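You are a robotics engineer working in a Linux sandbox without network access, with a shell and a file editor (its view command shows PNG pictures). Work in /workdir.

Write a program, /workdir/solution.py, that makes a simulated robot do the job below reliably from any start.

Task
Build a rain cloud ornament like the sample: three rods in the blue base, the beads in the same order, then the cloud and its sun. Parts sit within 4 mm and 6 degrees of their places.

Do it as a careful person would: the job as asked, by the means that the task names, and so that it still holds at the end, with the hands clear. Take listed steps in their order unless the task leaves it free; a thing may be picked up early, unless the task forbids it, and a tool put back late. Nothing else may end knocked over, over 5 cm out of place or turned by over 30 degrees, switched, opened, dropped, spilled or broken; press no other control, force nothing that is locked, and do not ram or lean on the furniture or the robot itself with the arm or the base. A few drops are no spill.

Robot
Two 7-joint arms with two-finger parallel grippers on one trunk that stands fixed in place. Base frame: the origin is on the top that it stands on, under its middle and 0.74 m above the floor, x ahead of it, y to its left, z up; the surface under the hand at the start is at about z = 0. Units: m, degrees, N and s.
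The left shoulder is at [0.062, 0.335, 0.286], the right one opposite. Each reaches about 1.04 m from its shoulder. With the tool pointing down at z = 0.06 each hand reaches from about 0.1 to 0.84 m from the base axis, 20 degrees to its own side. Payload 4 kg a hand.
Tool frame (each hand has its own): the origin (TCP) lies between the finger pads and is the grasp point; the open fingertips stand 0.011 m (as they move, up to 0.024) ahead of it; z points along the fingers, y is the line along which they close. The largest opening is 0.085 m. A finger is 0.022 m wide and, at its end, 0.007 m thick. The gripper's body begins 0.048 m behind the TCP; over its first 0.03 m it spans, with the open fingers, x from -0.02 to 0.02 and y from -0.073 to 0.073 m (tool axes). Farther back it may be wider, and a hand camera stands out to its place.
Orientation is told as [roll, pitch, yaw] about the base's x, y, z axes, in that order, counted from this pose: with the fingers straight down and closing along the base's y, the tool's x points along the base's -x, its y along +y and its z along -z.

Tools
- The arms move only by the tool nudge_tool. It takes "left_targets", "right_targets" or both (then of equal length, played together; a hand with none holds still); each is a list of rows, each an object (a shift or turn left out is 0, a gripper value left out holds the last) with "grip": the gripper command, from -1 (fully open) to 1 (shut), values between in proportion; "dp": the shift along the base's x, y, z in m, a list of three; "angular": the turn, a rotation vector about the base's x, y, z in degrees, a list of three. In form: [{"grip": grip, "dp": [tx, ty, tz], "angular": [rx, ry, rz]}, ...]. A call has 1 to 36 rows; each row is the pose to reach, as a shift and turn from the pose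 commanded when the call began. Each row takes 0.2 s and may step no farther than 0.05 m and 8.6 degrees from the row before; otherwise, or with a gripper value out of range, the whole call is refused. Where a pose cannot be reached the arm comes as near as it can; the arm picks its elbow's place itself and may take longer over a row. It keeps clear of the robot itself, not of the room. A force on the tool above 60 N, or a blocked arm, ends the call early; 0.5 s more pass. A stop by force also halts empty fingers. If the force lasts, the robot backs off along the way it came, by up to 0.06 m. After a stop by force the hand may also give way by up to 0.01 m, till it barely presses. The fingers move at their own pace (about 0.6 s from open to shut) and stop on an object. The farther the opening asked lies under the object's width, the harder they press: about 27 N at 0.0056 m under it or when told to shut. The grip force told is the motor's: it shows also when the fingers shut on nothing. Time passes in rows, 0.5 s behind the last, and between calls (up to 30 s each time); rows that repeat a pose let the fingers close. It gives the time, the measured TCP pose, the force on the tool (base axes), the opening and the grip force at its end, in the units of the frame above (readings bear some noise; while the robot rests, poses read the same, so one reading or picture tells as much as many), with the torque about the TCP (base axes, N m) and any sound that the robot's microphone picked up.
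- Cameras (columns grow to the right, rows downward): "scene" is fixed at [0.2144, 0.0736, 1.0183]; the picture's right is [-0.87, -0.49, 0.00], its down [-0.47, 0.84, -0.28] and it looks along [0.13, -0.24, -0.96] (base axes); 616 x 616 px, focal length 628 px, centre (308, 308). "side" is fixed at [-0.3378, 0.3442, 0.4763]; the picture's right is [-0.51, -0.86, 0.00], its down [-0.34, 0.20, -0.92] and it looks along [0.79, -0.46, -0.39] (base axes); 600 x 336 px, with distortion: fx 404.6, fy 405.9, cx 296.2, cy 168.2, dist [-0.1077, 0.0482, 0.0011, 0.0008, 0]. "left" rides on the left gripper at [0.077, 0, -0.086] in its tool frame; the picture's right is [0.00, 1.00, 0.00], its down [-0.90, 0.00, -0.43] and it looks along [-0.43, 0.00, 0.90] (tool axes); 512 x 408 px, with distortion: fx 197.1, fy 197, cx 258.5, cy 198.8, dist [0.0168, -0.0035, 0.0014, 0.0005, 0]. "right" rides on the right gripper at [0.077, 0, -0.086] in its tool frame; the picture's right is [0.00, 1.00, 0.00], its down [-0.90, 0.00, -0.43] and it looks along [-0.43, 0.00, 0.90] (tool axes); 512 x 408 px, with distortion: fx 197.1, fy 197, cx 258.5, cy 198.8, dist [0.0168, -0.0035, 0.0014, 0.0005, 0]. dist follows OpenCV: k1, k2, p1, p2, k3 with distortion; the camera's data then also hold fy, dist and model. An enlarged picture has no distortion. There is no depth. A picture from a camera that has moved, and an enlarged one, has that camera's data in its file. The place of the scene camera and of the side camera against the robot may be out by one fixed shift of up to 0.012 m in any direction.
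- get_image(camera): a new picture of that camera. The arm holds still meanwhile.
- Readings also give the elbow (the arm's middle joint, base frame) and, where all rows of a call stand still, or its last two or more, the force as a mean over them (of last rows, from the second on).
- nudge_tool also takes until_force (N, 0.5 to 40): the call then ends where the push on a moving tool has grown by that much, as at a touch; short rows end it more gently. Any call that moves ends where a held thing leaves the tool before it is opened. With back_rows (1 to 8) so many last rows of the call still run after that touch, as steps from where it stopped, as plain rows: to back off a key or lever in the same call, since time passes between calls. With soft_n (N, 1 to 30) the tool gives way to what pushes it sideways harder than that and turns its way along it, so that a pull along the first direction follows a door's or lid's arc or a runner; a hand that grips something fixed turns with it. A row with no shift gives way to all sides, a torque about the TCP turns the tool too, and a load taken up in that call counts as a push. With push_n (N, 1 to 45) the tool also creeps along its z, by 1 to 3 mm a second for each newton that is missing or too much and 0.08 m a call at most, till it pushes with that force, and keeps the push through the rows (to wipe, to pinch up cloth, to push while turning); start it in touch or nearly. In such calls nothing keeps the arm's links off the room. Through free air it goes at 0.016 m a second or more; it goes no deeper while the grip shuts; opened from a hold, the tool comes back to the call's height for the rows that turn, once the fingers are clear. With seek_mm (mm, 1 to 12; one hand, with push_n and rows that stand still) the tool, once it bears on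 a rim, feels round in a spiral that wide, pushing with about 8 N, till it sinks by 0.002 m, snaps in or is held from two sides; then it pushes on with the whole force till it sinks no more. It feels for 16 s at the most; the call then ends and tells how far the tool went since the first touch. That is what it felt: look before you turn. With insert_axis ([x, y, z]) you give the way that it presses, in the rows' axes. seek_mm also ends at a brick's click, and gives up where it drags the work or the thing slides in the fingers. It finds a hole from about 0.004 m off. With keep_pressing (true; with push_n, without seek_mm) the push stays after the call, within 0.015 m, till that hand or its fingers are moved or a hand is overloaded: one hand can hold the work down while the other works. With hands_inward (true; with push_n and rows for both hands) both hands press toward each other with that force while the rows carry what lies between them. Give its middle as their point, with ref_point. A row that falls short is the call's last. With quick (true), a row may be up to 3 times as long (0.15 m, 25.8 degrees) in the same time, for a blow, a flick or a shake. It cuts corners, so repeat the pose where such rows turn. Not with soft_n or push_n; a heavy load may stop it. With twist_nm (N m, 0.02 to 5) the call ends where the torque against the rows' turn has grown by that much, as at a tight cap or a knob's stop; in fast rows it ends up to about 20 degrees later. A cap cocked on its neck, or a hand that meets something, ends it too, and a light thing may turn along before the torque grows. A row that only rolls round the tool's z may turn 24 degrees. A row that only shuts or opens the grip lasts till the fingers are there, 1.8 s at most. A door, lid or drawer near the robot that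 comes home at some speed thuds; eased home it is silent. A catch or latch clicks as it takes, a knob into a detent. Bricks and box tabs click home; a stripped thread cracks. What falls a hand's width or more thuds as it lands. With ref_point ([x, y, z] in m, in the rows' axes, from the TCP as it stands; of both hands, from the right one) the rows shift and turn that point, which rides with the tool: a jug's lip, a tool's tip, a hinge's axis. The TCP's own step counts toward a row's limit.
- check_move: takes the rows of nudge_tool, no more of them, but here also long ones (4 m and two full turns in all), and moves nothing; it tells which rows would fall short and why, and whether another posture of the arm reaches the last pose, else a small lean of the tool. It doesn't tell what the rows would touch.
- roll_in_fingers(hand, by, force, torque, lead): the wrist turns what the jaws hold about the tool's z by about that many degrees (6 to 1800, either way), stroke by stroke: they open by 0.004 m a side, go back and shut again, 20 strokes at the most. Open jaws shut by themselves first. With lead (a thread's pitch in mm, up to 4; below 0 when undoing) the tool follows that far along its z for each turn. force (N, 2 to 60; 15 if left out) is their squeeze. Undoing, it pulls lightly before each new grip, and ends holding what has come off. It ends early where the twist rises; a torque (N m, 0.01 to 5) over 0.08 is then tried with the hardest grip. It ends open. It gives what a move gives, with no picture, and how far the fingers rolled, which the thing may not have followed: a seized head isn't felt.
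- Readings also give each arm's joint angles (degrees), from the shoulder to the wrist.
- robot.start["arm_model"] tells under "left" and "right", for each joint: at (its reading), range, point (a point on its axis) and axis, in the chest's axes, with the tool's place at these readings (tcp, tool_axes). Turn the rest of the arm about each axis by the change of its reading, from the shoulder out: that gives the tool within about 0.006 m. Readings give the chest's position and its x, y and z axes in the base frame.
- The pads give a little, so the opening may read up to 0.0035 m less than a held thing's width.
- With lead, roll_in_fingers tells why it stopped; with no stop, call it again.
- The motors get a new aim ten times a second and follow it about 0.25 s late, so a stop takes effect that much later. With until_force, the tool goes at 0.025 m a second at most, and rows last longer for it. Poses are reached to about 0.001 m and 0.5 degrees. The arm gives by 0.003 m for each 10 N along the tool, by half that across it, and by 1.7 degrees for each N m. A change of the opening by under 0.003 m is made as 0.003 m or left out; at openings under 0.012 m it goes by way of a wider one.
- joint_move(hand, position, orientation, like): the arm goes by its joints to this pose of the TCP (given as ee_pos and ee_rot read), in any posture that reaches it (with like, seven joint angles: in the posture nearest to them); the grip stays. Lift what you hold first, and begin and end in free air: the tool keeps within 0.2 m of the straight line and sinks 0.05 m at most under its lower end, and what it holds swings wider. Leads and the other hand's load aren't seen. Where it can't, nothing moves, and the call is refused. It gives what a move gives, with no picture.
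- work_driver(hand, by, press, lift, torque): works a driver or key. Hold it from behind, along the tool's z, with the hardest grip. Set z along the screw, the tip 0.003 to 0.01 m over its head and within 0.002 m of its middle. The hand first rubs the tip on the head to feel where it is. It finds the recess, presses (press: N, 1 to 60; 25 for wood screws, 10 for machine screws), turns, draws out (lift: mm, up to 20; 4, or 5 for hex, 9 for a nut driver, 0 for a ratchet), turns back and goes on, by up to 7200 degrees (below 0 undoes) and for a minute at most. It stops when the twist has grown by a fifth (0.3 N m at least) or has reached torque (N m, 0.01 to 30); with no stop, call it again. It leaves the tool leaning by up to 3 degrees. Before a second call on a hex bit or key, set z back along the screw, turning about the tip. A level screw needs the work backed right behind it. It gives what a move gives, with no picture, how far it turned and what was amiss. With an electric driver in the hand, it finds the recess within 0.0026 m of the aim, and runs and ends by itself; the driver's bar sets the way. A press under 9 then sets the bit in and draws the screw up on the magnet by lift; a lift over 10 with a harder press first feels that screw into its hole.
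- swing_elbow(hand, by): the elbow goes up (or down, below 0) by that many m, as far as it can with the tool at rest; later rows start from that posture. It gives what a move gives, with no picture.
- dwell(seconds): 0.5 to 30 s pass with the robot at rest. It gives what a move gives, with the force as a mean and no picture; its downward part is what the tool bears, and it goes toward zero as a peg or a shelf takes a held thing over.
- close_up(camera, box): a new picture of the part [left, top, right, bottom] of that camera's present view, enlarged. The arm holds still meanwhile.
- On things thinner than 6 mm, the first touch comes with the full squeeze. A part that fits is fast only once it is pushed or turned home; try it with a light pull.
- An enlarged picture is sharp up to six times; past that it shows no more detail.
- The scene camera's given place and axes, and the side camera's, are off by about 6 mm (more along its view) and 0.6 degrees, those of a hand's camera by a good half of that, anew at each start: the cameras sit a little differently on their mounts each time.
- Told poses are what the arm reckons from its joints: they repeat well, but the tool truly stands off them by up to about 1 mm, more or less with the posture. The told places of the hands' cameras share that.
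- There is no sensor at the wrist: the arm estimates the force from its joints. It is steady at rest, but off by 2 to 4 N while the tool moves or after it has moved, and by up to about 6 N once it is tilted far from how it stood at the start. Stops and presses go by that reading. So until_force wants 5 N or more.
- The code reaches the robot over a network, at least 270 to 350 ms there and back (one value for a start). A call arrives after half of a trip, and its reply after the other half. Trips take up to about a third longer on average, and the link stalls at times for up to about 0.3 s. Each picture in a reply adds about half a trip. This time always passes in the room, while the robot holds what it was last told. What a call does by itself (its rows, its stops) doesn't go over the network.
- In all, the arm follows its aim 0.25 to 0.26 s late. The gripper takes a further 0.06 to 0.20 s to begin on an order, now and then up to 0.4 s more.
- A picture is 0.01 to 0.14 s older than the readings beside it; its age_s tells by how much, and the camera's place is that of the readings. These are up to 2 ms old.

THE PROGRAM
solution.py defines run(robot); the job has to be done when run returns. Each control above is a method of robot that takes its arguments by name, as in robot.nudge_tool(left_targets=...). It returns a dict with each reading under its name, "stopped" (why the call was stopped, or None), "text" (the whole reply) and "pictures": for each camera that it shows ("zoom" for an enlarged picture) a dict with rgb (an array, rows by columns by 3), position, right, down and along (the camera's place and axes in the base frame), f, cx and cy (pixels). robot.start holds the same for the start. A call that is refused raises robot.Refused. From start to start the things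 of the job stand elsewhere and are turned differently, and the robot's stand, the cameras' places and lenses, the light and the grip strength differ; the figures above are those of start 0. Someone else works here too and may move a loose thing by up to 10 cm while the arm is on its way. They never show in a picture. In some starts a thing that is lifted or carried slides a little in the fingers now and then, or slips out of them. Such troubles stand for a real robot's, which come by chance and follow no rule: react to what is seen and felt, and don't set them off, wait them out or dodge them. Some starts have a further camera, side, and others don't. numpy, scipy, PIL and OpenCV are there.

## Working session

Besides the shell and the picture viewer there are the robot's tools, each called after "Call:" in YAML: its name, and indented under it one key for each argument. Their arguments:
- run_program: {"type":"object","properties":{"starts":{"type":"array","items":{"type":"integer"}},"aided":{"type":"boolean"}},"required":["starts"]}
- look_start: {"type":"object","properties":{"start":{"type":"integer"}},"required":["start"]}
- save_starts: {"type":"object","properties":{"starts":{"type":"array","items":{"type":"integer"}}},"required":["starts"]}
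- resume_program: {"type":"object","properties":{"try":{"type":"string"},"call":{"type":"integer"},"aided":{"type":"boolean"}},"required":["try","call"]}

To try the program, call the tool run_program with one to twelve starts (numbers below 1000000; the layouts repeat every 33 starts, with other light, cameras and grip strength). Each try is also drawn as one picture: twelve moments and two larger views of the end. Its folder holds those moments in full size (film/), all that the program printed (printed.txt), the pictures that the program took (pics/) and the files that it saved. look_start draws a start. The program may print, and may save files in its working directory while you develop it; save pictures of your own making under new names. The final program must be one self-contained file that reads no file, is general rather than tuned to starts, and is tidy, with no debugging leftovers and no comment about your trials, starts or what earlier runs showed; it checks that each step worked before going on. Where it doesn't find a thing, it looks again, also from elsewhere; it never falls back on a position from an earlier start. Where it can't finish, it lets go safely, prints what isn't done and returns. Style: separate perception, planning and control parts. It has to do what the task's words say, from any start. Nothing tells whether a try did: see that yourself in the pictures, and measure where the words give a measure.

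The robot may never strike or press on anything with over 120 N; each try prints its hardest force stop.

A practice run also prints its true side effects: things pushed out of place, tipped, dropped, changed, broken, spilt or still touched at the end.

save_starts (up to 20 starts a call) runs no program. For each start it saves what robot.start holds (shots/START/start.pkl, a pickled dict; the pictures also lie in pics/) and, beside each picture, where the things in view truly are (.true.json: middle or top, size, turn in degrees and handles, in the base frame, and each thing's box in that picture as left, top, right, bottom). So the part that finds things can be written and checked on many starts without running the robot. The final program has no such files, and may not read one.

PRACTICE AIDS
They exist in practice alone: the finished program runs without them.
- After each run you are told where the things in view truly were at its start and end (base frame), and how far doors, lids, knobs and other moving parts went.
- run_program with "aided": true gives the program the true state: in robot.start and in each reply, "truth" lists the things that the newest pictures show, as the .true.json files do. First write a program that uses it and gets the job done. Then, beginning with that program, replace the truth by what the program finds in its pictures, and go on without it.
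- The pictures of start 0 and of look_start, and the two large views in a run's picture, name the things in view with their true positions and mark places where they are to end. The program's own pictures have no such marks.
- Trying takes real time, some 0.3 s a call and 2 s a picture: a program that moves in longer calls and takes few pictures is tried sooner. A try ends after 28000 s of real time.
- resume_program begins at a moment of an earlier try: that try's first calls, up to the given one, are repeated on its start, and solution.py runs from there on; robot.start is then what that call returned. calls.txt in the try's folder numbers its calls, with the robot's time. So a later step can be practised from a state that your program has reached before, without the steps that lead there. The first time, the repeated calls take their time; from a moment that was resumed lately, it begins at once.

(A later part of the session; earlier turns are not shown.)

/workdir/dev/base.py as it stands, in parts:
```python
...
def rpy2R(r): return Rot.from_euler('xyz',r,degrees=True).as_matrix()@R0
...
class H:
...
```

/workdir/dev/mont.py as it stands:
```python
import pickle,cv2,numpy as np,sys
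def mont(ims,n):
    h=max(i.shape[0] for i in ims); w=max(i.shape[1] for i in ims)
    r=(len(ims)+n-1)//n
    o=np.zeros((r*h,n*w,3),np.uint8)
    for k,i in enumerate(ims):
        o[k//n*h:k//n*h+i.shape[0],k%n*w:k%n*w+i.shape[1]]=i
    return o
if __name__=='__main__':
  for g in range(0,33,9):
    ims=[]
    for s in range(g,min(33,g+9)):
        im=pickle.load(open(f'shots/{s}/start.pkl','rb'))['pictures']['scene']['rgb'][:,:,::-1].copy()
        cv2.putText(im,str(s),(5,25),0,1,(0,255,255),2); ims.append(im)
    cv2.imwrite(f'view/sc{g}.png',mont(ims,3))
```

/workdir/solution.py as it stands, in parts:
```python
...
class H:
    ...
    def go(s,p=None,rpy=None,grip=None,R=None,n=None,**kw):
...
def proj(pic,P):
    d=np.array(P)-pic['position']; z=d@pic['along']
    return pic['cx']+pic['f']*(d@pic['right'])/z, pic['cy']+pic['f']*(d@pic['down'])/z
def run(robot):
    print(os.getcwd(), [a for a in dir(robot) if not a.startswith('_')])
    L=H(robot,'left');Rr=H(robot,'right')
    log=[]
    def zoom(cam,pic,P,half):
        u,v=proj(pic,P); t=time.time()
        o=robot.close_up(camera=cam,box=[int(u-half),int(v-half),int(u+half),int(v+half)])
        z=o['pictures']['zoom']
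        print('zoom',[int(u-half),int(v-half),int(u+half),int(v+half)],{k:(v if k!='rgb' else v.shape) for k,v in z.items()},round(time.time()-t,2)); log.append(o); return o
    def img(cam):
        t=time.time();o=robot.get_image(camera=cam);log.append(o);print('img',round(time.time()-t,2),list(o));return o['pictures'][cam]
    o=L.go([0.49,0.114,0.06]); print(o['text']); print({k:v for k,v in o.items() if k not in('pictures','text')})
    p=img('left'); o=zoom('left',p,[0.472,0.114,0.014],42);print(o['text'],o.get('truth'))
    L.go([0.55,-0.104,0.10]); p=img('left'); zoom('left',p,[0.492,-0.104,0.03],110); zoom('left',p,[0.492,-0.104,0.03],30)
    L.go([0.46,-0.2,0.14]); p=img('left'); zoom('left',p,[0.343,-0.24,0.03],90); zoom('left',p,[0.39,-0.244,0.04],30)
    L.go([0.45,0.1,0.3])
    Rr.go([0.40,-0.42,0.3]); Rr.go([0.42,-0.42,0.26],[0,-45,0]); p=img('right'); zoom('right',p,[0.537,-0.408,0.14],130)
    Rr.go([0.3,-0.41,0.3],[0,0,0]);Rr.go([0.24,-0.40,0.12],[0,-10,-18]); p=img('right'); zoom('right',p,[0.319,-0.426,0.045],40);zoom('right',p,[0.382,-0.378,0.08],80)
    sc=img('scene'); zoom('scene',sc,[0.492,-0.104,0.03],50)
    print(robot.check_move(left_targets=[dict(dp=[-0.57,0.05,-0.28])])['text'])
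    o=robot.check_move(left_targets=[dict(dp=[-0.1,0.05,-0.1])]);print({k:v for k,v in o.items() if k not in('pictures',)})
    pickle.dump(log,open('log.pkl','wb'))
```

```bash
cd /workdir; ls -R runs/003_start0 | head -50; cut -c1-1500 runs/003_start0/printed.txt | head -60; cat runs/003_start0/calls.txt | cut -c1-200
```

```text
runs/003_start0:
calls.txt
film
film.png
pics
printed.txt
solution.py

runs/003_start0/film:
00_0s.png
01_0s.png
02_0s.png
03_6s.png
04_6s.png
05_6s.png
06_6s.png
07_6s.png
08_6s.png
09_10s.png
10_10s.png
11_10s.png

runs/003_start0/pics:
000_left.json
000_left.png
000_right.json
000_right.png
000_scene.json
000_scene.png
000_side.json
000_side.png
002_left.json
002_left.png
003_zoom.json
003_zoom.png
006_left.json
006_left.png
007_zoom.json
007_zoom.png
008_zoom.json
008_zoom.png
010_left.json
010_left.png
/workdir/runs/003_start0 ['Refused', 'start']
left go [0.49  0.114 0.06 ] [0. 0. 0.] -> [0.4901, 0.1137, 0.0596] [-0.1, 0.0, 0.0] [14.7, 42.4, -18.5, 97.6, 18.2, 42.9, 137.9] [0.1, 1.0, 0.4] 0.0853 None 2.1 [] 1.71
clock: 2.1
left_ee_pos: [0.4901, 0.1137, 0.0596]
left_ee_rot: [-0.1, 0.0, 0.0]
left_wrist_force: [0.1, 1.0, 0.4]
left_moment: [-0.33, -0.03, 0.09]
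left_grip_width: 0.0853
left_gripper_force: 0.1
left_joint angles: [14.7, 42.4, -18.5, 97.6, 18.2, 42.9, 137.9]
left_elbow: [0.3348, 0.264, 0.5978]
right_ee_pos: [0.4904, -0.4132, 0.2981]
right_ee_rot: [-0.1, -0.1, 0.0]
right_wrist_force: [0.1, -0.4, 0.1]
right_moment: [0.08, 0.02, 0.02]
right_grip_width: 0.0853
right_gripper_force: 0.1
right_joint angles: [30.2, 26.8, 64.0, 87.3, -24.2, 81.0, -144.9]
right_elbow: [0.2329, -0.2399, 0.6589]
left joints allow a turn about the tool's z of: [70.0, -360.0]
chest position: [-0.0, 0.0, 0.2859]
chest axes: [[1.0, 0.0, 0.0], [0.0, 1.0, 0.0], [0.0, 0.0, 1.0]]
{'stopped': None, 'clock': 2.1, 'left_ee_pos': [0.4901, 0.1137, 0.0596], 'left_ee_rot': [-0.1, 0.0, 0.0], 'left_wrist_force': [0.1, 1.0, 0.4], 'left_moment': [-0.33, -0.03, 0.09], 'left_grip_width': 0.0853, 'left_gripper_force': 0.1, 'left_joint angles': [14.7, 42.4, -18.5, 97.6, 18.2, 42.9, 137.9], 'left_elbow': [0.3348, 0.264, 0.5978], 'right_ee_pos': [0.4904, -0.4132, 0.2981], 'right_ee_rot': [-0.1, -0.1, 0.0], 'right_wrist_force': [0.1, -0.4, 0.1], 'right_moment': [0.08, 0.02, 0.02], 'right_grip_width': 0.0853, 'right_gripper_force': 0.1, 'right_joint angles': [30.2, 26.8, 64.0, 87.3, -24.2, 81.0, -144.9], 'right_elbow': [0.2329, -0.2399, 0.6589], "left joints allow a turn about the tool's z of": [70.0, -360.0], 'chest position': [-0.0, 0.0, 0.2859], 'chest axes': [[1.0, 0.0, 0.0], [0.0, 1.0, 0.0], [0.0, 0.0, 1.0]], 'truth': [{'name': 'ornament base', 'centre': [0.492, -0.104, 0.015], 'size': [0.15, 0.072, 0.03], 'yaw': 179.0, 'tilt': 0, 'foot_top_z': [0.0, 0.03]}, {'name': 'raindrop bead', 'centre': [0.311, 0.224, 0.014], 'size': [0.025, 0.025, 0.027], 'yaw': -46.0, 'tilt': 0, 'foot_top_z': [0.0, 0.027]}, {'name': 'raindrop bead', 'centre': [0.472, 0.114, 0.014], 'size':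 [0.025, 0.025, 0.027], 'yaw': -140.0, 'tilt': 0, 'foot_top_z': [0.0, 0.027]}, {'name': 'raindrop bead', 'centre': [0.331, -0.09, 0.014], 'size': [0.025, 0.025, 0.027], 'yaw': -35.0, 'tilt': 0, 'foot_top_z': [0.0, 0.027]}, {'name': 'raindrop bead', 'centre': [0.334, -0.139, 0.014], 'size': [0.025, 0.025, 
img 1.2 ['stopped', 'text', 'taken', 'truth', 'pictures']
zoom [217, 152, 301, 236] {'position': array([0.4129, 0.1134, 0.1461]), 'right': array([ 1.3e-03,  1.0e+00, -1.0e-04]), 'down': array([ 0.9031, -0.0011,  0.4295]), 'along': array([ 4.295e-01, -6.000e-04, -9.031e-01]), 'f': 961.1, 'cx': 253.5, 'cy': 228.4, 'age_s': 0.081, 'rgb': (410, 512, 3)} 1.05
4.88 times; it has an f, cx and cy of its own [{'name': 'ornament base', 'centre': [0.492, -0.104, 0.015], 'size': [0.15, 0.072, 0.03], 'yaw': 179.0, 'tilt': 0, 'foot_top_z': [0.0, 0.03]}, {'name': 'raindrop bead', 'centre': [0.311, 0.224, 0.014], 'size': [0.025, 0.025, 0.027], 'yaw': -46.0, 'tilt': 0, 'foot_top_z': [0.0, 0.027]}, {'name': 'raindrop bead', 'centre': [0.472, 0.114, 0.014], 'size': [0.025, 0.025, 0.027], 'yaw': -140.0, 'tilt': 0, 'foot_top_z': [0.0, 0.027]}, {'name': 'raindrop bead', 'centre': [0.331, -0.09, 0.014], 'size': [0.025, 0.025, 0.027], 'yaw': -35.0, 'tilt': 0, 'foot_top_z': [0.0, 0.027]}, {'name': 'raindrop bead', 'centre': [0.334, -0.139, 0.014], 'size': [0.025, 0.025, 0.027], 'yaw': -23.0, 'tilt': 0, 'foot_top_z': [0.0, 0.027]}, {'name': 'raindrop bead', 'centre': [0.337, -0.034, 0.014], 'size': [0.025, 0.025, 0.027], 'yaw': -111.0, 'tilt': 0, 'foot_top_z': [0.0, 0.027]}, {'name': 'raindrop bead', 'centre': [0.472, -0.021, 0.014], 'size': [0.025, 0.025, 0.027], 'yaw': 106.0, 'tilt': 0, 'foot_top_z': [0.0, 0.027]}, {'name': 'raindrop bead', 'centre': [0.245, 0.197, 0.014], 'size': [0.025, 0.025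, 0.027], 'yaw': 158.0, 'tilt': 0, 'foot_top_z': [0.0, 0.027]}, {'name': 'raindrop bead', 'centre': [0.189, -0.23, 0.014], 'size': [0.025, 0.025, 0.027], 'yaw': 30.0, 'tilt': 0, 'foot_top_z': [0.0, 0.027]}, {'name': 'raindrop bead', 'centre': [0.441, 0.066, 0.014], 'size': [0.025, 0.025, 0.027], 'yaw': 120.0, 'tilt': 0, 'foot_top_z': [0.0, 0.027]}, {'name': 'b
left go [ 0.55  -0.104  0.1  ] [0. 0. 0.] -> [0.5507, -0.1031, 0.1006] [-0.1, 0.0, 0.0] [34.4, 59.4, -19.2, 50.1, 17.2, 72.6, 130.3] [0.7, 0.7, -0.3] 0.0853 None 6.0 [] 2.36
img 1.7 ['stopped', 'text', 'taken', 'truth', 'pictures']
zoom [147, 22, 367, 242] {'position': array([ 0.4736, -0.1034,  0.1859]), 'right': array([1.6e-03, 1.0e+00, 3.0e-04]), 'down': array([ 0.9034, -0.0016,  0.4288]), 'along': array([ 4.288e-01, -4.000e-04, -9.034e-01]), 'f': 369.1, 'cx': 258.9, 'cy': 328.7, 'age_s': 0.093, 'rgb': (410, 512, 3)} 0.95
zoom [227, 102, 287, 162] {'position': array([ 0.4736, -0.1034,  0.186 ]), 'right': array([1.6e-03, 1.0e+00, 2.0e-04]), 'down': array([ 0.9034, -0.0015,  0.429 ]), 'along': array([ 4.290e-01, -5.000e-04, -9.034e-01]), 'f': 1348.2, 'cx': 266.1, 'cy': 661.3, 'age_s': 0.098, 'rgb': (410, 512, 3)} 1.01
left go [ 0.46 -0.2   0.14] [0. 0. 0.] -> [0.4597, -0.199, 0.1402] [0.1, -0.1, 0.0] [46.8, 59.0, -19.1, 43.3, 16.8, 79.7, 119.9] [0.6, 0.3, -0.8] 0.0853 None 9.3 [] 1.49
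img 1.15 ['stopped', 'text', 'taken', 'truth', 'pictures']
Traceback (most recent call last):
  File "solution.py", line 40, in run
    L.go([0.46,-0.2,0.14]); p=img('left'); zoom('left',p,[0.343,-0.24,0.03],90); zoom('left',p,[0.39,-0.244,0.04],30)
                                           ~~~~^^^^^^^^^^^^^^^^^^^^^^^^^^^^^^^^
  File "solution.py", line 32, in zoom
    o=robot.close_up(camera=cam,box=[int(u-half),int(v-half),int(u+half),int(v+half)])
Refused: -39 is not a number from 0 to 408
1 2.1 s nudge_tool
2 2.5 s get_image
3 3.0 s close_up
4 6.0 s nudge_tool
5 6.4 s get_image
6 6.9 s close_up
7 7.5 s close_up
8 9.3 s nudge_tool
9 9.6 s get_image
```

```bash
cd /workdir; python3 - <<'E'
s=open('solution.py').read()
s=s.replace("u,v=proj(pic,P); t=time.time()","u,v=proj(pic,P); t=time.time(); hh,ww=pic['rgb'].shape[:2]; u=np.clip(u,half,ww-half); v=np.clip(v,half,hh-half)")
s=s.replace("L.go([0.46,-0.2,0.14])","L.go([0.38,-0.2,0.14])").replace("print(o['text'],o.get('truth'))","").replace("print({k:v for k,v in o.items() if k not in('pictures','text')})","")
open('solution.py','w').write(s)
E
```

```text
(no output)
```

Call:
run_program:
  starts: [0]

```text
start 0: the program ran to its end; ended at 25 s after 25 calls; force stops 0; side effects: none; picture: runs/004_start0/film.png
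truly, at the start (base frame, m): ornament base middle [0.492, -0.104, 0.015], turned 179.0 degrees; raindrop bead middle [0.311, 0.224, 0.014], turned -46.0 degrees; raindrop bead middle [0.472, 0.114, 0.014], turned -140.0 degrees; raindrop bead middle [0.331, -0.09, 0.014], turned -35.0 degrees; raindrop bead middle [0.334, -0.139, 0.014], turned -23.0 degrees; raindrop bead middle [0.337, -0.034, 0.014], turned -111.0 degrees; raindrop bead middle [0.472, -0.021, 0.014], turned 106.0 degrees; raindrop bead middle [0.245, 0.197, 0.014], turned 158.0 degrees; raindrop bead middle [0.189, -0.23, 0.014], turned 30.0 degrees; raindrop bead middle [0.441, 0.066, 0.014], turned 120.0 degrees; brass rod middle [0.396, -0.335, 0.076], turned -108.0 degrees; brass rod middle [0.382, -0.378, 0.076], turned -108.0 degrees; brass rod middle [0.368, -0.421, 0.076], turned -108.0 degrees; plywood cloud middle [0.343, -0.24, 0.029], turned -5.0 degrees; plywood sun middle [0.319, -0.426, 0.039], turned -108.0 degrees; sample ornament middle [0.537, -0.408, 0.121], turned -82.0 degrees
truly, at the end (base frame, m): ornament base middle [0.492, -0.104, 0.015], turned 179.0 degrees; raindrop bead middle [0.311, 0.224, 0.014], turned -46.0 degrees; raindrop bead middle [0.472, 0.114, 0.014], turned -140.0 degrees; raindrop bead middle [0.331, -0.09, 0.014], turned -35.0 degrees; raindrop bead middle [0.334, -0.139, 0.014], turned -23.0 degrees; raindrop bead middle [0.337, -0.034, 0.014], turned -111.0 degrees; raindrop bead middle [0.472, -0.021, 0.014], turned 106.0 degrees; raindrop bead middle [0.245, 0.197, 0.014], turned 158.0 degrees; raindrop bead middle [0.189, -0.23, 0.014], turned 30.0 degrees; raindrop bead middle [0.441, 0.066, 0.014], turned 120.0 degrees; brass rod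 middle [0.396, -0.335, 0.076], turned -108.0 degrees; brass rod middle [0.382, -0.378, 0.076], turned -108.0 degrees; brass rod middle [0.368, -0.421, 0.076], turned -108.0 degrees; plywood cloud middle [0.343, -0.24, 0.029], turned -5.0 degrees; plywood sun middle [0.319, -0.426, 0.039], turned -108.0 degrees; rod holder middle [0.331, -0.372, 0.02], turned -108.0 degrees
x': 545.8, 'cy': 217.1, 'age_s': 0.077, 'rgb': (410, 512, 3)} 1.05
left go [0.45 0.1  0.3 ] [0. 0. 0.] -> [0.4495, 0.1005, 0.3] [-0.2, 0.0, -0.1] [15.1, 21.9, -22.4, 82.3, 8.2, 77.3, 142.3] [0.2, 0.6, -0.8] 0.0853 None 12.8 [] 2.37
right go [ 0.4  -0.42  0.3 ] [-0.1 -0.1 -0. ] -> [0.3998, -0.4202, 0.2992] [0.0, -0.3, 0.1] [43.5, 12.1, 71.1, 102.3, -12.0, 73.9, -149.3] [-0.5, 0.7, 0.1] 0.0853 None 14.2 [] 1.86
right go [ 0.42 -0.42  0.26] [  0. -45.   0.] -> [0.4209, -0.4194, 0.2599] [-0.3, -45.0, 0.3] [39.8, -18.7, 57.1, 144.1, 4.4, 3.4, -162.0] [-0.1, 3.2, -1.8] 0.0853 None 16.5 [] 2.0
img 1.38 ['stopped', 'text', 'taken', 'pictures']
zoom [137, 36, 397, 296] {'position': array([ 0.3056, -0.4193,  0.2668]), 'right': array([ 0.001 ,  1.    , -0.0032]), 'down': array([0.3353, 0.0028, 0.9421]), 'along': array([ 0.9422, -0.0021, -0.3353]), 'f': 312.2, 'cx': 242.9, 'cy': 256.3, 'age_s': 0.084, 'rgb': (410, 512, 3)} 1.04
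right go [ 0.3  -0.41  0.3 ] [0. 0. 0.] -> [0.3003, -0.4101, 0.2996] [0.1, -0.1, -0.1] [10.0, -7.9, 25.1, 114.6, 3.4, 72.5, -166.2] [0.4, 0.7, -0.1] 0.0853 None 19.8 [] 1.93
right go [ 0.24 -0.4   0.12] [  0. -10. -18.] -> [0.2534, -0.4024, 0.159] [-0.4, -7.5, -13.8] [-12.9, -5.5, 8.3, 144.9, 0.3, 33.0, -172.9] [2.0, 0.6, -0.2] 0.0853 None 21.9 [] 2.76
img 1.09 ['stopped', 'text', 'taken', 'pictures']
zoom [212, 181, 292, 261] {'position': array([ 0.1693, -0.3806,  0.235 ]), 'right': array([ 0.2404,  0.9706, -0.0057]), 'down': array([ 0.8149, -0.1987,  0.5445]), 'along': array([ 0.5273, -0.1355, -0.8388]), 'f': 1010.8, 'cx': 289.1, 'cy': 91.2, 'age_s': 0.08, 'rgb': (410, 512, 3)} 1.06
zoom [222, 191, 382, 351] {'position': array([ 0.1692, -0.3805,  0.235 ]), 'right': array([ 0.2404,  0.9706, -0.0057]), 'down': array([ 0.8149, -0.1987,  0.5445]), 'along': array([ 0.5273, -0.1355, -0.8388]), 'f': 509.8, 'cx': 144.5, 'cy': 20.2, 'age_s': 0.088, 'rgb': (410, 512, 3)} 1.02
img 1.19 ['stopped', 'text', 'taken', 'pictures']
zoom [163, 254, 263, 354] {'position': array([0.2144, 0.0736, 1.0183]), 'right': array([-0.8726, -0.4885,  0.    ]), 'down': array([-0.4695,  0.8386, -0.2762]), 'along': array([ 0.1349, -0.241 , -0.9611]), 'f': 3871.5, 'cx': 893.2, 'cy': 332.6, 'age_s': 0.089, 'rgb': (616, 616, 3)} 1.07
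left hand would fall short: row 1 (row 1: joint 4 at its end (1 is at the shoulder); short by 0.184 m and 0.0 degrees; another posture of the arm reaches the last pose)
{'stopped': None, 'text': 'every row is in reach', 'every row is in reach': ''}
```

```bash
cd /workdir; cat > dev/sheet.py <<'E'
import sys,glob,cv2,os
sys.path.insert(0,'/workdir/dev')
from mont import mont
# sheet.py rundir out ncols [indices...]
d=sys.argv[1]; out=sys.argv[2]; n=int(sys.argv[3])
fs=sorted(glob.glob(d+'/pics/*.png'))
if len(sys.argv)>4:
    want=[]
    for a in sys.argv[4:]:
        if '-' in a: x,y=a.split('-'); want+=list(range(int(x),int(y)+1))
        else: want.append(int(a))
    fs=[f for f in fs if int(os.path.basename(f).split('_')[0]) in want]
ims=[]
for f in fs:
    im=cv2.imread(f)
    if im.shape[0]>410 or im.shape[1]>512:
        k=min(410/im.shape[0],512/im.shape[1]); im=cv2.resize(im,None,fx=k,fy=k,interpolation=cv2.INTER_AREA)
    cv2.putText(im,os.path.basename(f)[:-4],(5,18),0,0.6,(0,255,255),2); ims.append(im)
o=mont(ims,n)
k=float(os.environ.get('K',1))
if k!=1:o=cv2.resize(o,None,fx=k,fy=k,interpolation=cv2.INTER_AREA)
cv2.imwrite('/workdir/view/'+out+'.png',o)
E
python3 dev/sheet.py runs/004_start0 a 4 1-40
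```

```text
(no output)
```

View /workdir/view/a.png

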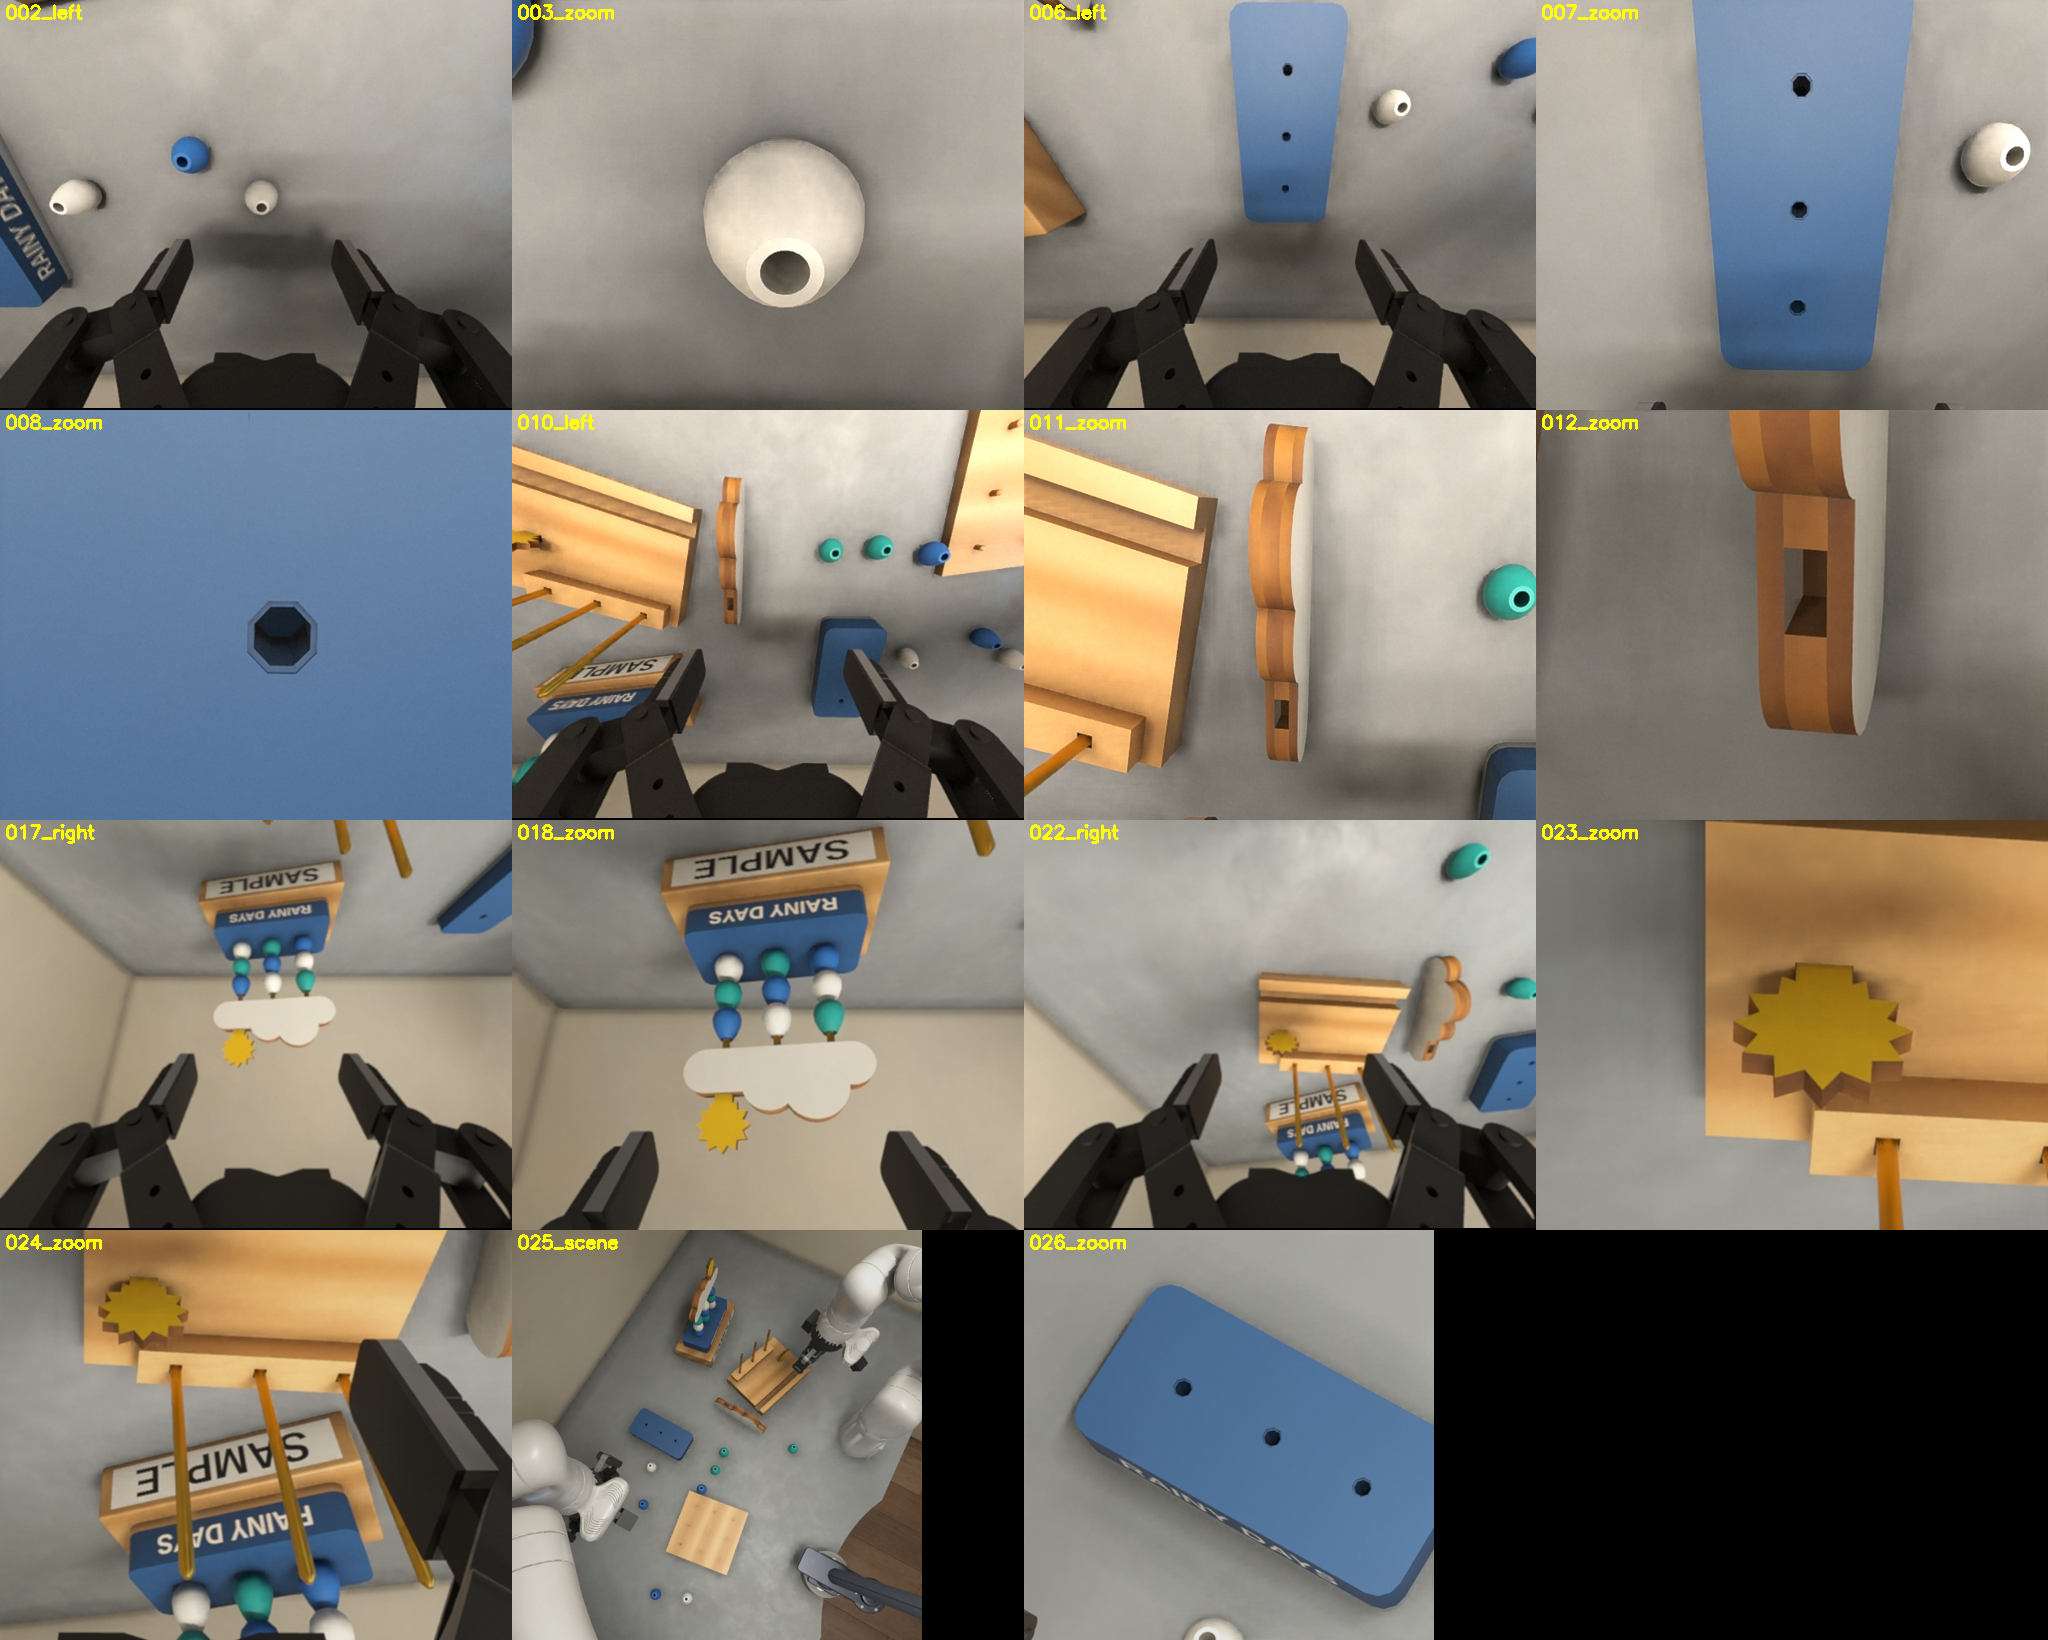

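```bash
cd /workdir; cat > dev/rect.py <<'E'
import pickle,cv2,numpy as np,sys
sys.path.insert(0,'dev')
from mont import mont
def proj(pic,P):
    d=np.array(P)-pic['position']; z=d@pic['along']
    x=(d@pic['right'])/z;y=(d@pic['down'])/z
    if 'dist' in pic:
        k1,k2,p1,p2,k3=pic['dist'];r=x*x+y*y;g=1+k1*r+k2*r*r
        x,y=x*g+2*p1*x*y+p2*(r+2*x*x),y*g+p1*(r+2*y*y)+2*p2*x*y
    return np.stack([pic['cx']+pic['f']*x, pic['cy']+pic.get('fy',pic['f'])*y],-1)
if __name__=='__main__':
  ims=[]
  X,Y=np.meshgrid(np.arange(1.0,-0.3,-0.006),np.arange(0.9,-1.1,-0.006),indexing='ij')
  P=np.stack([X,Y,0*X],-1)
  for s in range(33):
    pic=pickle.load(open(f'shots/{s}/start.pkl','rb'))['pictures']['scene']
    uv=proj(pic,P).astype(np.float32)
    im=cv2.remap(pic['rgb'][:,:,::-1],uv[...,0],uv[...,1],cv2.INTER_LINEAR)
    c=(int(0.9/0.006),int(1.0/0.006))
    cv2.circle(im,c,100,(0,0,255),1);cv2.circle(im,c,2,(0,0,255),1)
    cv2.putText(im,str(s),(5,25),0,0.7,(0,255,255),2); ims.append(im)
  cv2.imwrite('view/a.png',mont(ims,6))
E
python3 dev/rect.py
```

```text
(no output)
```

View /workdir/view/a.png

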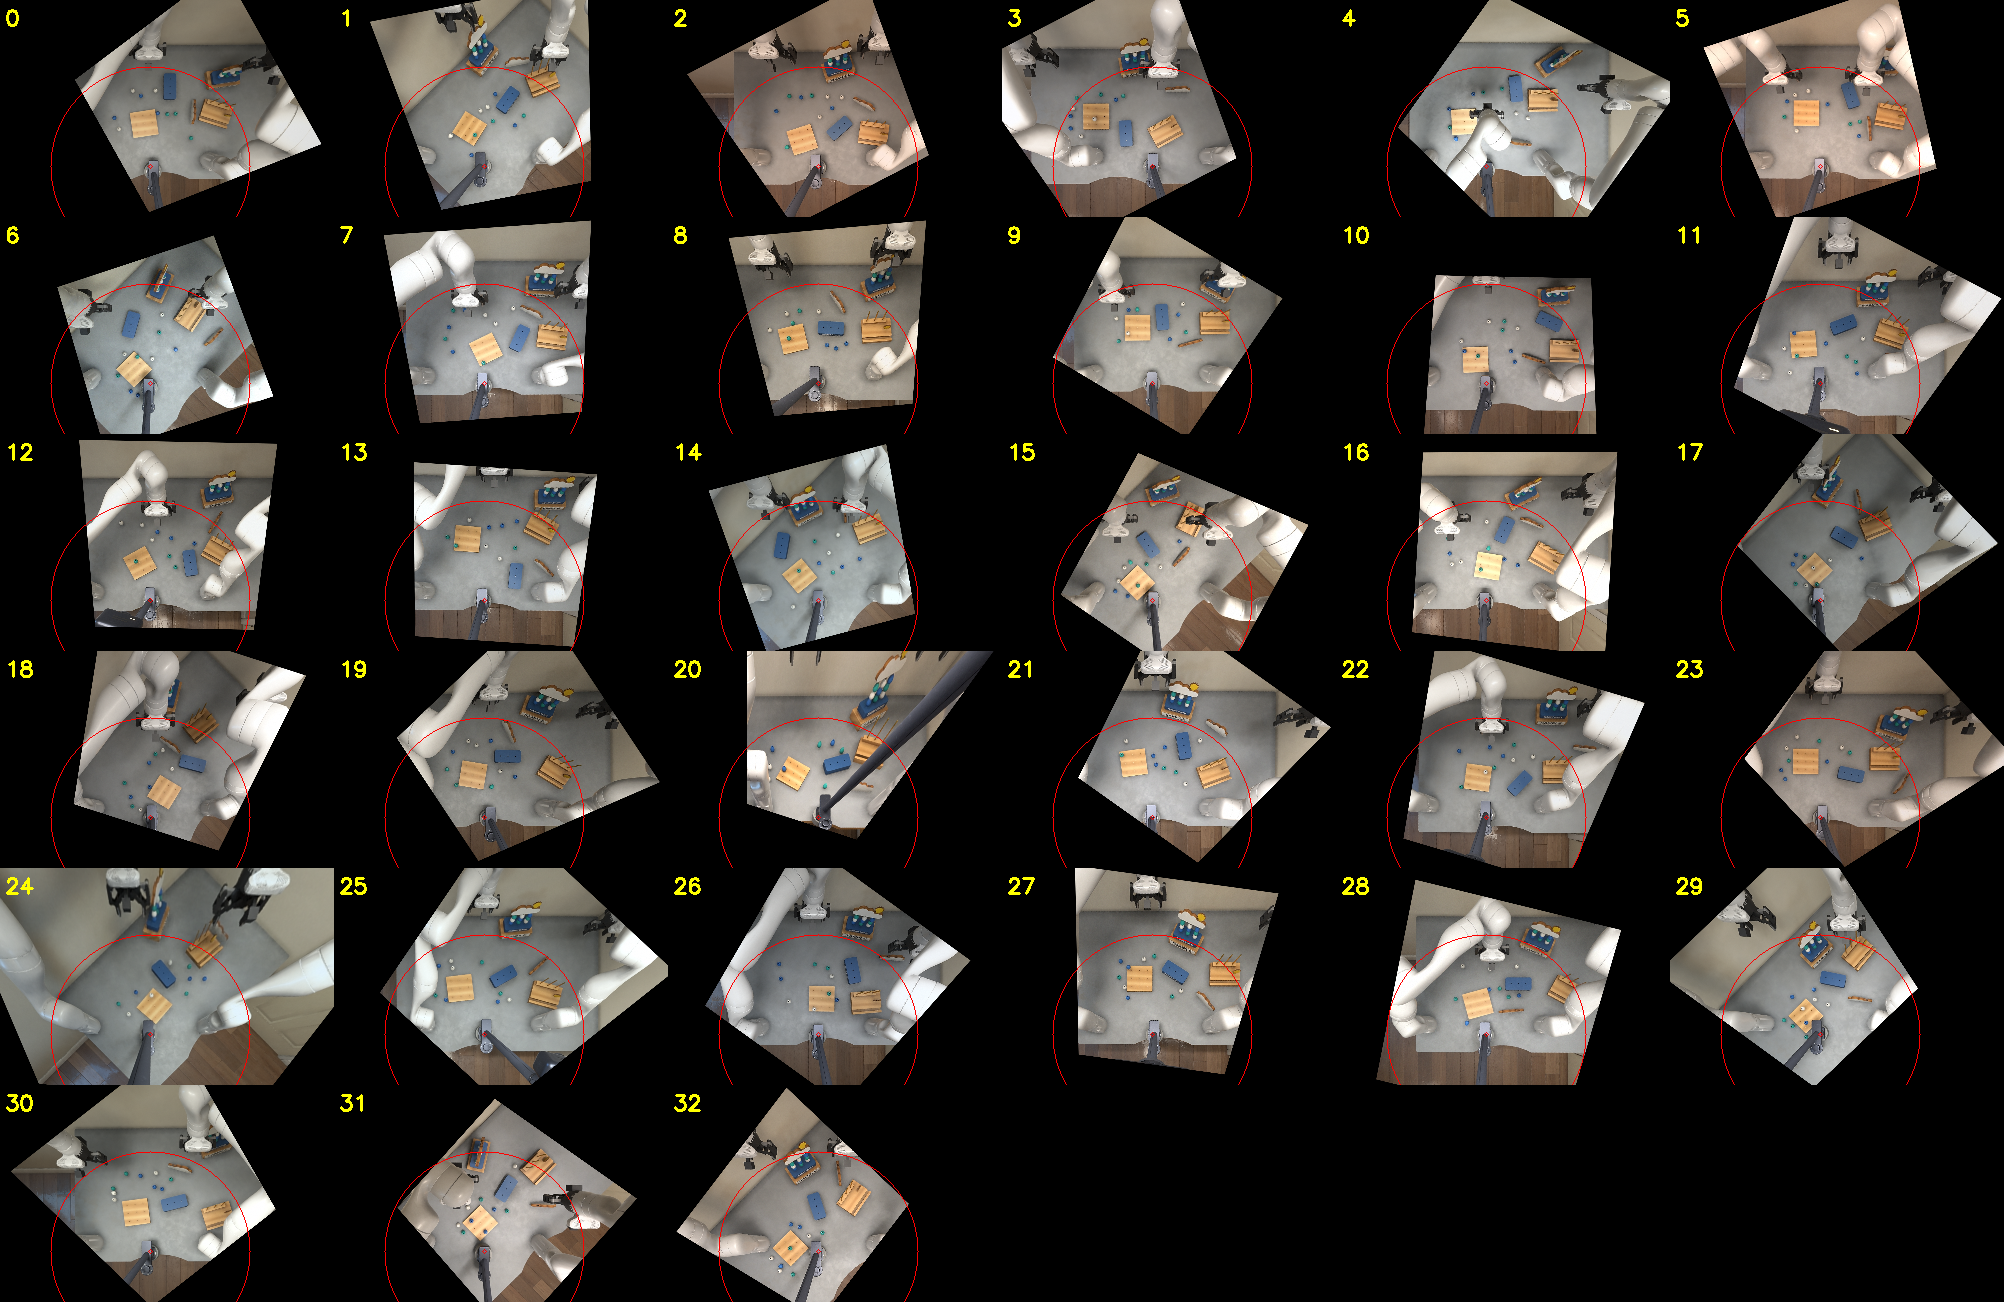

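```bash
cd /workdir; cat > dev/k0.py <<'E'
import pickle,numpy as np
from scipy.spatial.transform import Rotation as Rot
np.set_printoptions(precision=4,suppress=True)
for s in (0,29):
  am=pickle.load(open(f'shots/{s}/start.pkl','rb'))['arm_model']
  for h in am:
    m=am[h]; T=np.eye(4)
    print(s,h)
    for q,p,a in zip(m['at'],m['point'],m['axis']):
        print('  ',T[:3,:3]@p+T[:3,3]+[0,0,0.2859],T[:3,:3]@a)
        R=Rot.from_rotvec(np.array(a)/np.linalg.norm(a)*np.radians(-q)).as_matrix()
        M=np.eye(4);M[:3,:3]=R;M[:3,3]=p-R@p;T=T@M
    print('  tcp',T[:3,:3]@m['tcp']+T[:3,3]+[0,0,0.2859],(T[:3,:3]@np.array(m['tool_axes']).T).round(3).tolist())
E
python3 dev/k0.py
```

```text
0 left
   [0.06   0.33   0.1576] [ 0.  0. -1.]
   [0.06   0.3353 0.2859] [0. 1. 0.]
   [0.06   0.3417 0.4963] [-0. -0.  1.]
   [0.06   0.3353 0.7067] [-0.  1. -0.]
   [0.06   0.329  0.9151] [-0.  0.  1.]
   [0.06   0.3288 1.021 ] [-0.      1.0001 -0.    ]
   [0.06   0.3287 1.1884] [-0. -0.  1.]
  tcp [0.06   0.3287 1.3305] [[-1.0, -0.0, -0.0], [0.0, -1.0, -0.0], [-0.0, -0.0, 1.0]]
0 right
   [ 0.06   -0.33    0.1576] [0. 0. 1.]
   [ 0.06   -0.3353  0.2859] [-0.0001  1.      0.    ]
   [ 0.06   -0.3418  0.4963] [ 0. -0. -1.]
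   [ 0.06   -0.3354  0.7067] [-0.0001  1.      0.    ]
   [ 0.0599 -0.3291  0.9151] [ 0.0001 -0.     -1.    ]
   [ 0.0599 -0.3289  1.021 ] [-0.0002  1.     -0.    ]
   [ 0.0599 -0.3288  1.1885] [ 0.0001  0.     -1.    ]
  tcp [ 0.06   -0.3287  1.3305] [[-1.0, 0.0, -0.0], [-0.0, -1.0, -0.0], [-0.0, -0.0, 1.0]]
29 left
   [0.06   0.33   0.1576] [ 0.  0. -1.]
   [0.06   0.3354 0.2859] [0.0001 1.     0.    ]
   [0.06   0.3418 0.4963] [ 0.0001 -0.      1.    ]
   [0.0601 0.3354 0.7067] [0.0001 1.     0.    ]
   [0.0601 0.329  0.9151] [ 0.0001 -0.      1.    ]
   [0.0601 0.3288 1.0209] [0.0002 1.     0.    ]
   [0.0601 0.3287 1.1883] [0.0002 0.     1.    ]
  tcp [0.0601 0.3287 1.3304] [[-1.0, -0.0, 0.0], [0.0, -1.0, 0.0], [0.0, 0.0, 1.0]]
29 right
   [ 0.06   -0.33    0.1576] [0. 0. 1.]
   [ 0.06   -0.3353  0.2859] [-0.0001  1.      0.    ]
   [ 0.06   -0.3418  0.4964] [-0.  0. -1.]
   [ 0.06   -0.3354  0.7067] [-0.0002  1.      0.    ]
   [ 0.06   -0.329   0.9151] [-0.      0.0001 -1.    ]
   [ 0.06   -0.3289  1.021 ] [-0.0001  1.      0.    ]
   [ 0.06   -0.3287  1.1885] [-0. -0. -1.]
  tcp [ 0.06   -0.3288  1.3305] [[-1.0, 0.0, 0.0], [-0.0, -1.0, 0.0], [0.0, 0.0, 1.0]]
```

```bash
cd /workdir; cat >> dev/base.py <<'E'
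def Rz(a): return Rot.from_euler('z',a,degrees=True).as_matrix()
def Ry(a): return Rot.from_euler('y',a,degrees=True).as_matrix()
def ik(hand,p,R):
    s=1 if hand=='left' else -1
    W=np.array(p)-0.3095*R[:,2]-[0.06,0.33*s,0.2859]
    phi=np.degrees(np.arctan2(W[1],W[0])); r=np.hypot(W[0],W[1])
    q4=np.arccos(np.clip((W@W-0.4208**2-0.3143**2)/(2*0.4208*0.3143),-1,1))
    q2=np.arctan2(r,W[2])-np.arctan2(0.3143*np.sin(q4),0.4208+0.3143*np.cos(q4))
    M=(Rz(phi)@Ry(np.degrees(q2+q4))).T@R@Rz(180)
    a,b,c=np.degrees([np.arctan2(M[1,2],M[0,2]),np.arccos(M[2,2]),np.arctan2(M[2,1],-M[2,0])])
    return np.array([-s*phi,np.degrees(q2),0,np.degrees(q4),s*a,b,s*c])
def jm(s,p,rpy):
    R=rpy2R(rpy);q=ik(s.n,p,R);t=time.time()
    try:
        o=s.r.joint_move(hand=s.n,position=[float(x) for x in p],orientation=[float(x) for x in rpy],like=[float(x) for x in q])
    except s.r.Refused as e:
        print('REFUSED',s.n,p,rpy,q.round(1),e);return
    s.p=np.array(p,float);s.R=R
    print(s.n,'jm',p,rpy,q.round(1),'->',o[s.n+'_ee_pos'],o[s.n+'_ee_rot'],o[s.n+'_joint angles'],o['stopped'],o['clock'],round(time.time()-t,2))
    return o
H.jm=jm
def grip(s,w):
    g=1.0 if w==0 else 1-2*w/0.085
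    return s.go(grip=g,n=1)
H.grip=grip
def proj(pic,P):
    d=np.array(P)-pic['position']; z=d@pic['along']
    return pic['cx']+pic['f']*(d@pic['right'])/z, pic['cy']+pic['f']*(d@pic['down'])/z
def handcam(s):
    return dict(position=s.p+s.R@[0.077,0,-0.086],right=s.R@[0,1,0],down=s.R@[-0.903,0,-0.4295],along=s.R@[-0.4295,0,0.903],f=197.1,cx=258.5,cy=198.8)
def zoom(s,P,half):
    u,v=proj(handcam(s),P); hw=half*1.25
    u=np.clip(u,hw,512-hw); v=np.clip(v,half,408-half)
    return s.r.close_up(camera=s.n,box=[int(u-hw),int(v-half),int(u+hw),int(v+half)])['pictures']['zoom']
H.zoom=zoom
H.img=lambda s: s.r.get_image(camera=s.n)['pictures'][s.n]
E
cat dev/base.py > solution.py; cat >> solution.py <<'E'
def run(robot):
    L=H(robot,'left');R=H(robot,'right')
    R.go([0.45,-0.4,0.33]); 
    o=R.jm([0.40,-0.15,0.25],[0,0,90]); print(o['text'])
    L.jm([0.40,0.08,0.33],[0,-55,-90]); L.zoom([0.4,-0.15,0.35],150)
    R.grip(0.04); L.zoom([0.4,-0.15,0.29],70)
    R.grip(0.025); L.zoom([0.4,-0.15,0.29],70)
    R.go(rpy=[0,0,179]); L.zoom([0.4,-0.15,0.35],150)
    R.grip(0.04)
    # cloud
    R.go([0.343,-0.24,0.25],[0,0,175]);R.go([0.343,-0.24,0.055]);R.grip(0); R.go([0.343,-0.24,0.2]); R.zoom(R.p+[0,0,-0.02],120)
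    R.go([0.40,-0.12,0.35],[0,0,179]); L.zoom([0.4,-0.12,0.325],50)
    R.go([0.40,-0.05,0.33],[-60,0,179]); L.zoom([0.4,-0.01,0.30],60);L.zoom([0.4,-0.01,0.30],34)
    R.go([0.343,-0.24,0.25],[0,0,175]);R.go([0.343,-0.24,0.056]);R.grip(0.04); R.go([0.343,-0.24,0.25])
    # sun
    R.go([0.319,-0.426,0.25],[0,0,72]); R.img(); R.go(rpy=[0,0,162]); R.img(); R.go([0.319,-0.426,0.065]); R.grip(0); R.go([0.319,-0.426,0.25]); R.zoom([0.319,-0.426,0.03],34)
    R.go([0.40,-0.05,0.35],[0,0,179]); R.zoom(R.p+[0,0,-0.02],45); L.zoom([0.4,-0.05,0.325],34)
    # mast
    L.go([0.40,0.15,0.33])
    L.jm([0.0,0.15,0.40],[0,30,90]); L.img()
    L.jm([0.25,0.1,0.25],[0,-25,-160]); L.img()
    L.jm([0.40,0.23,0.05],[0,-45,-170]); L.img(); L.zoom([0.311,0.224,0.014],34)
E
```

```text
(no output)
```

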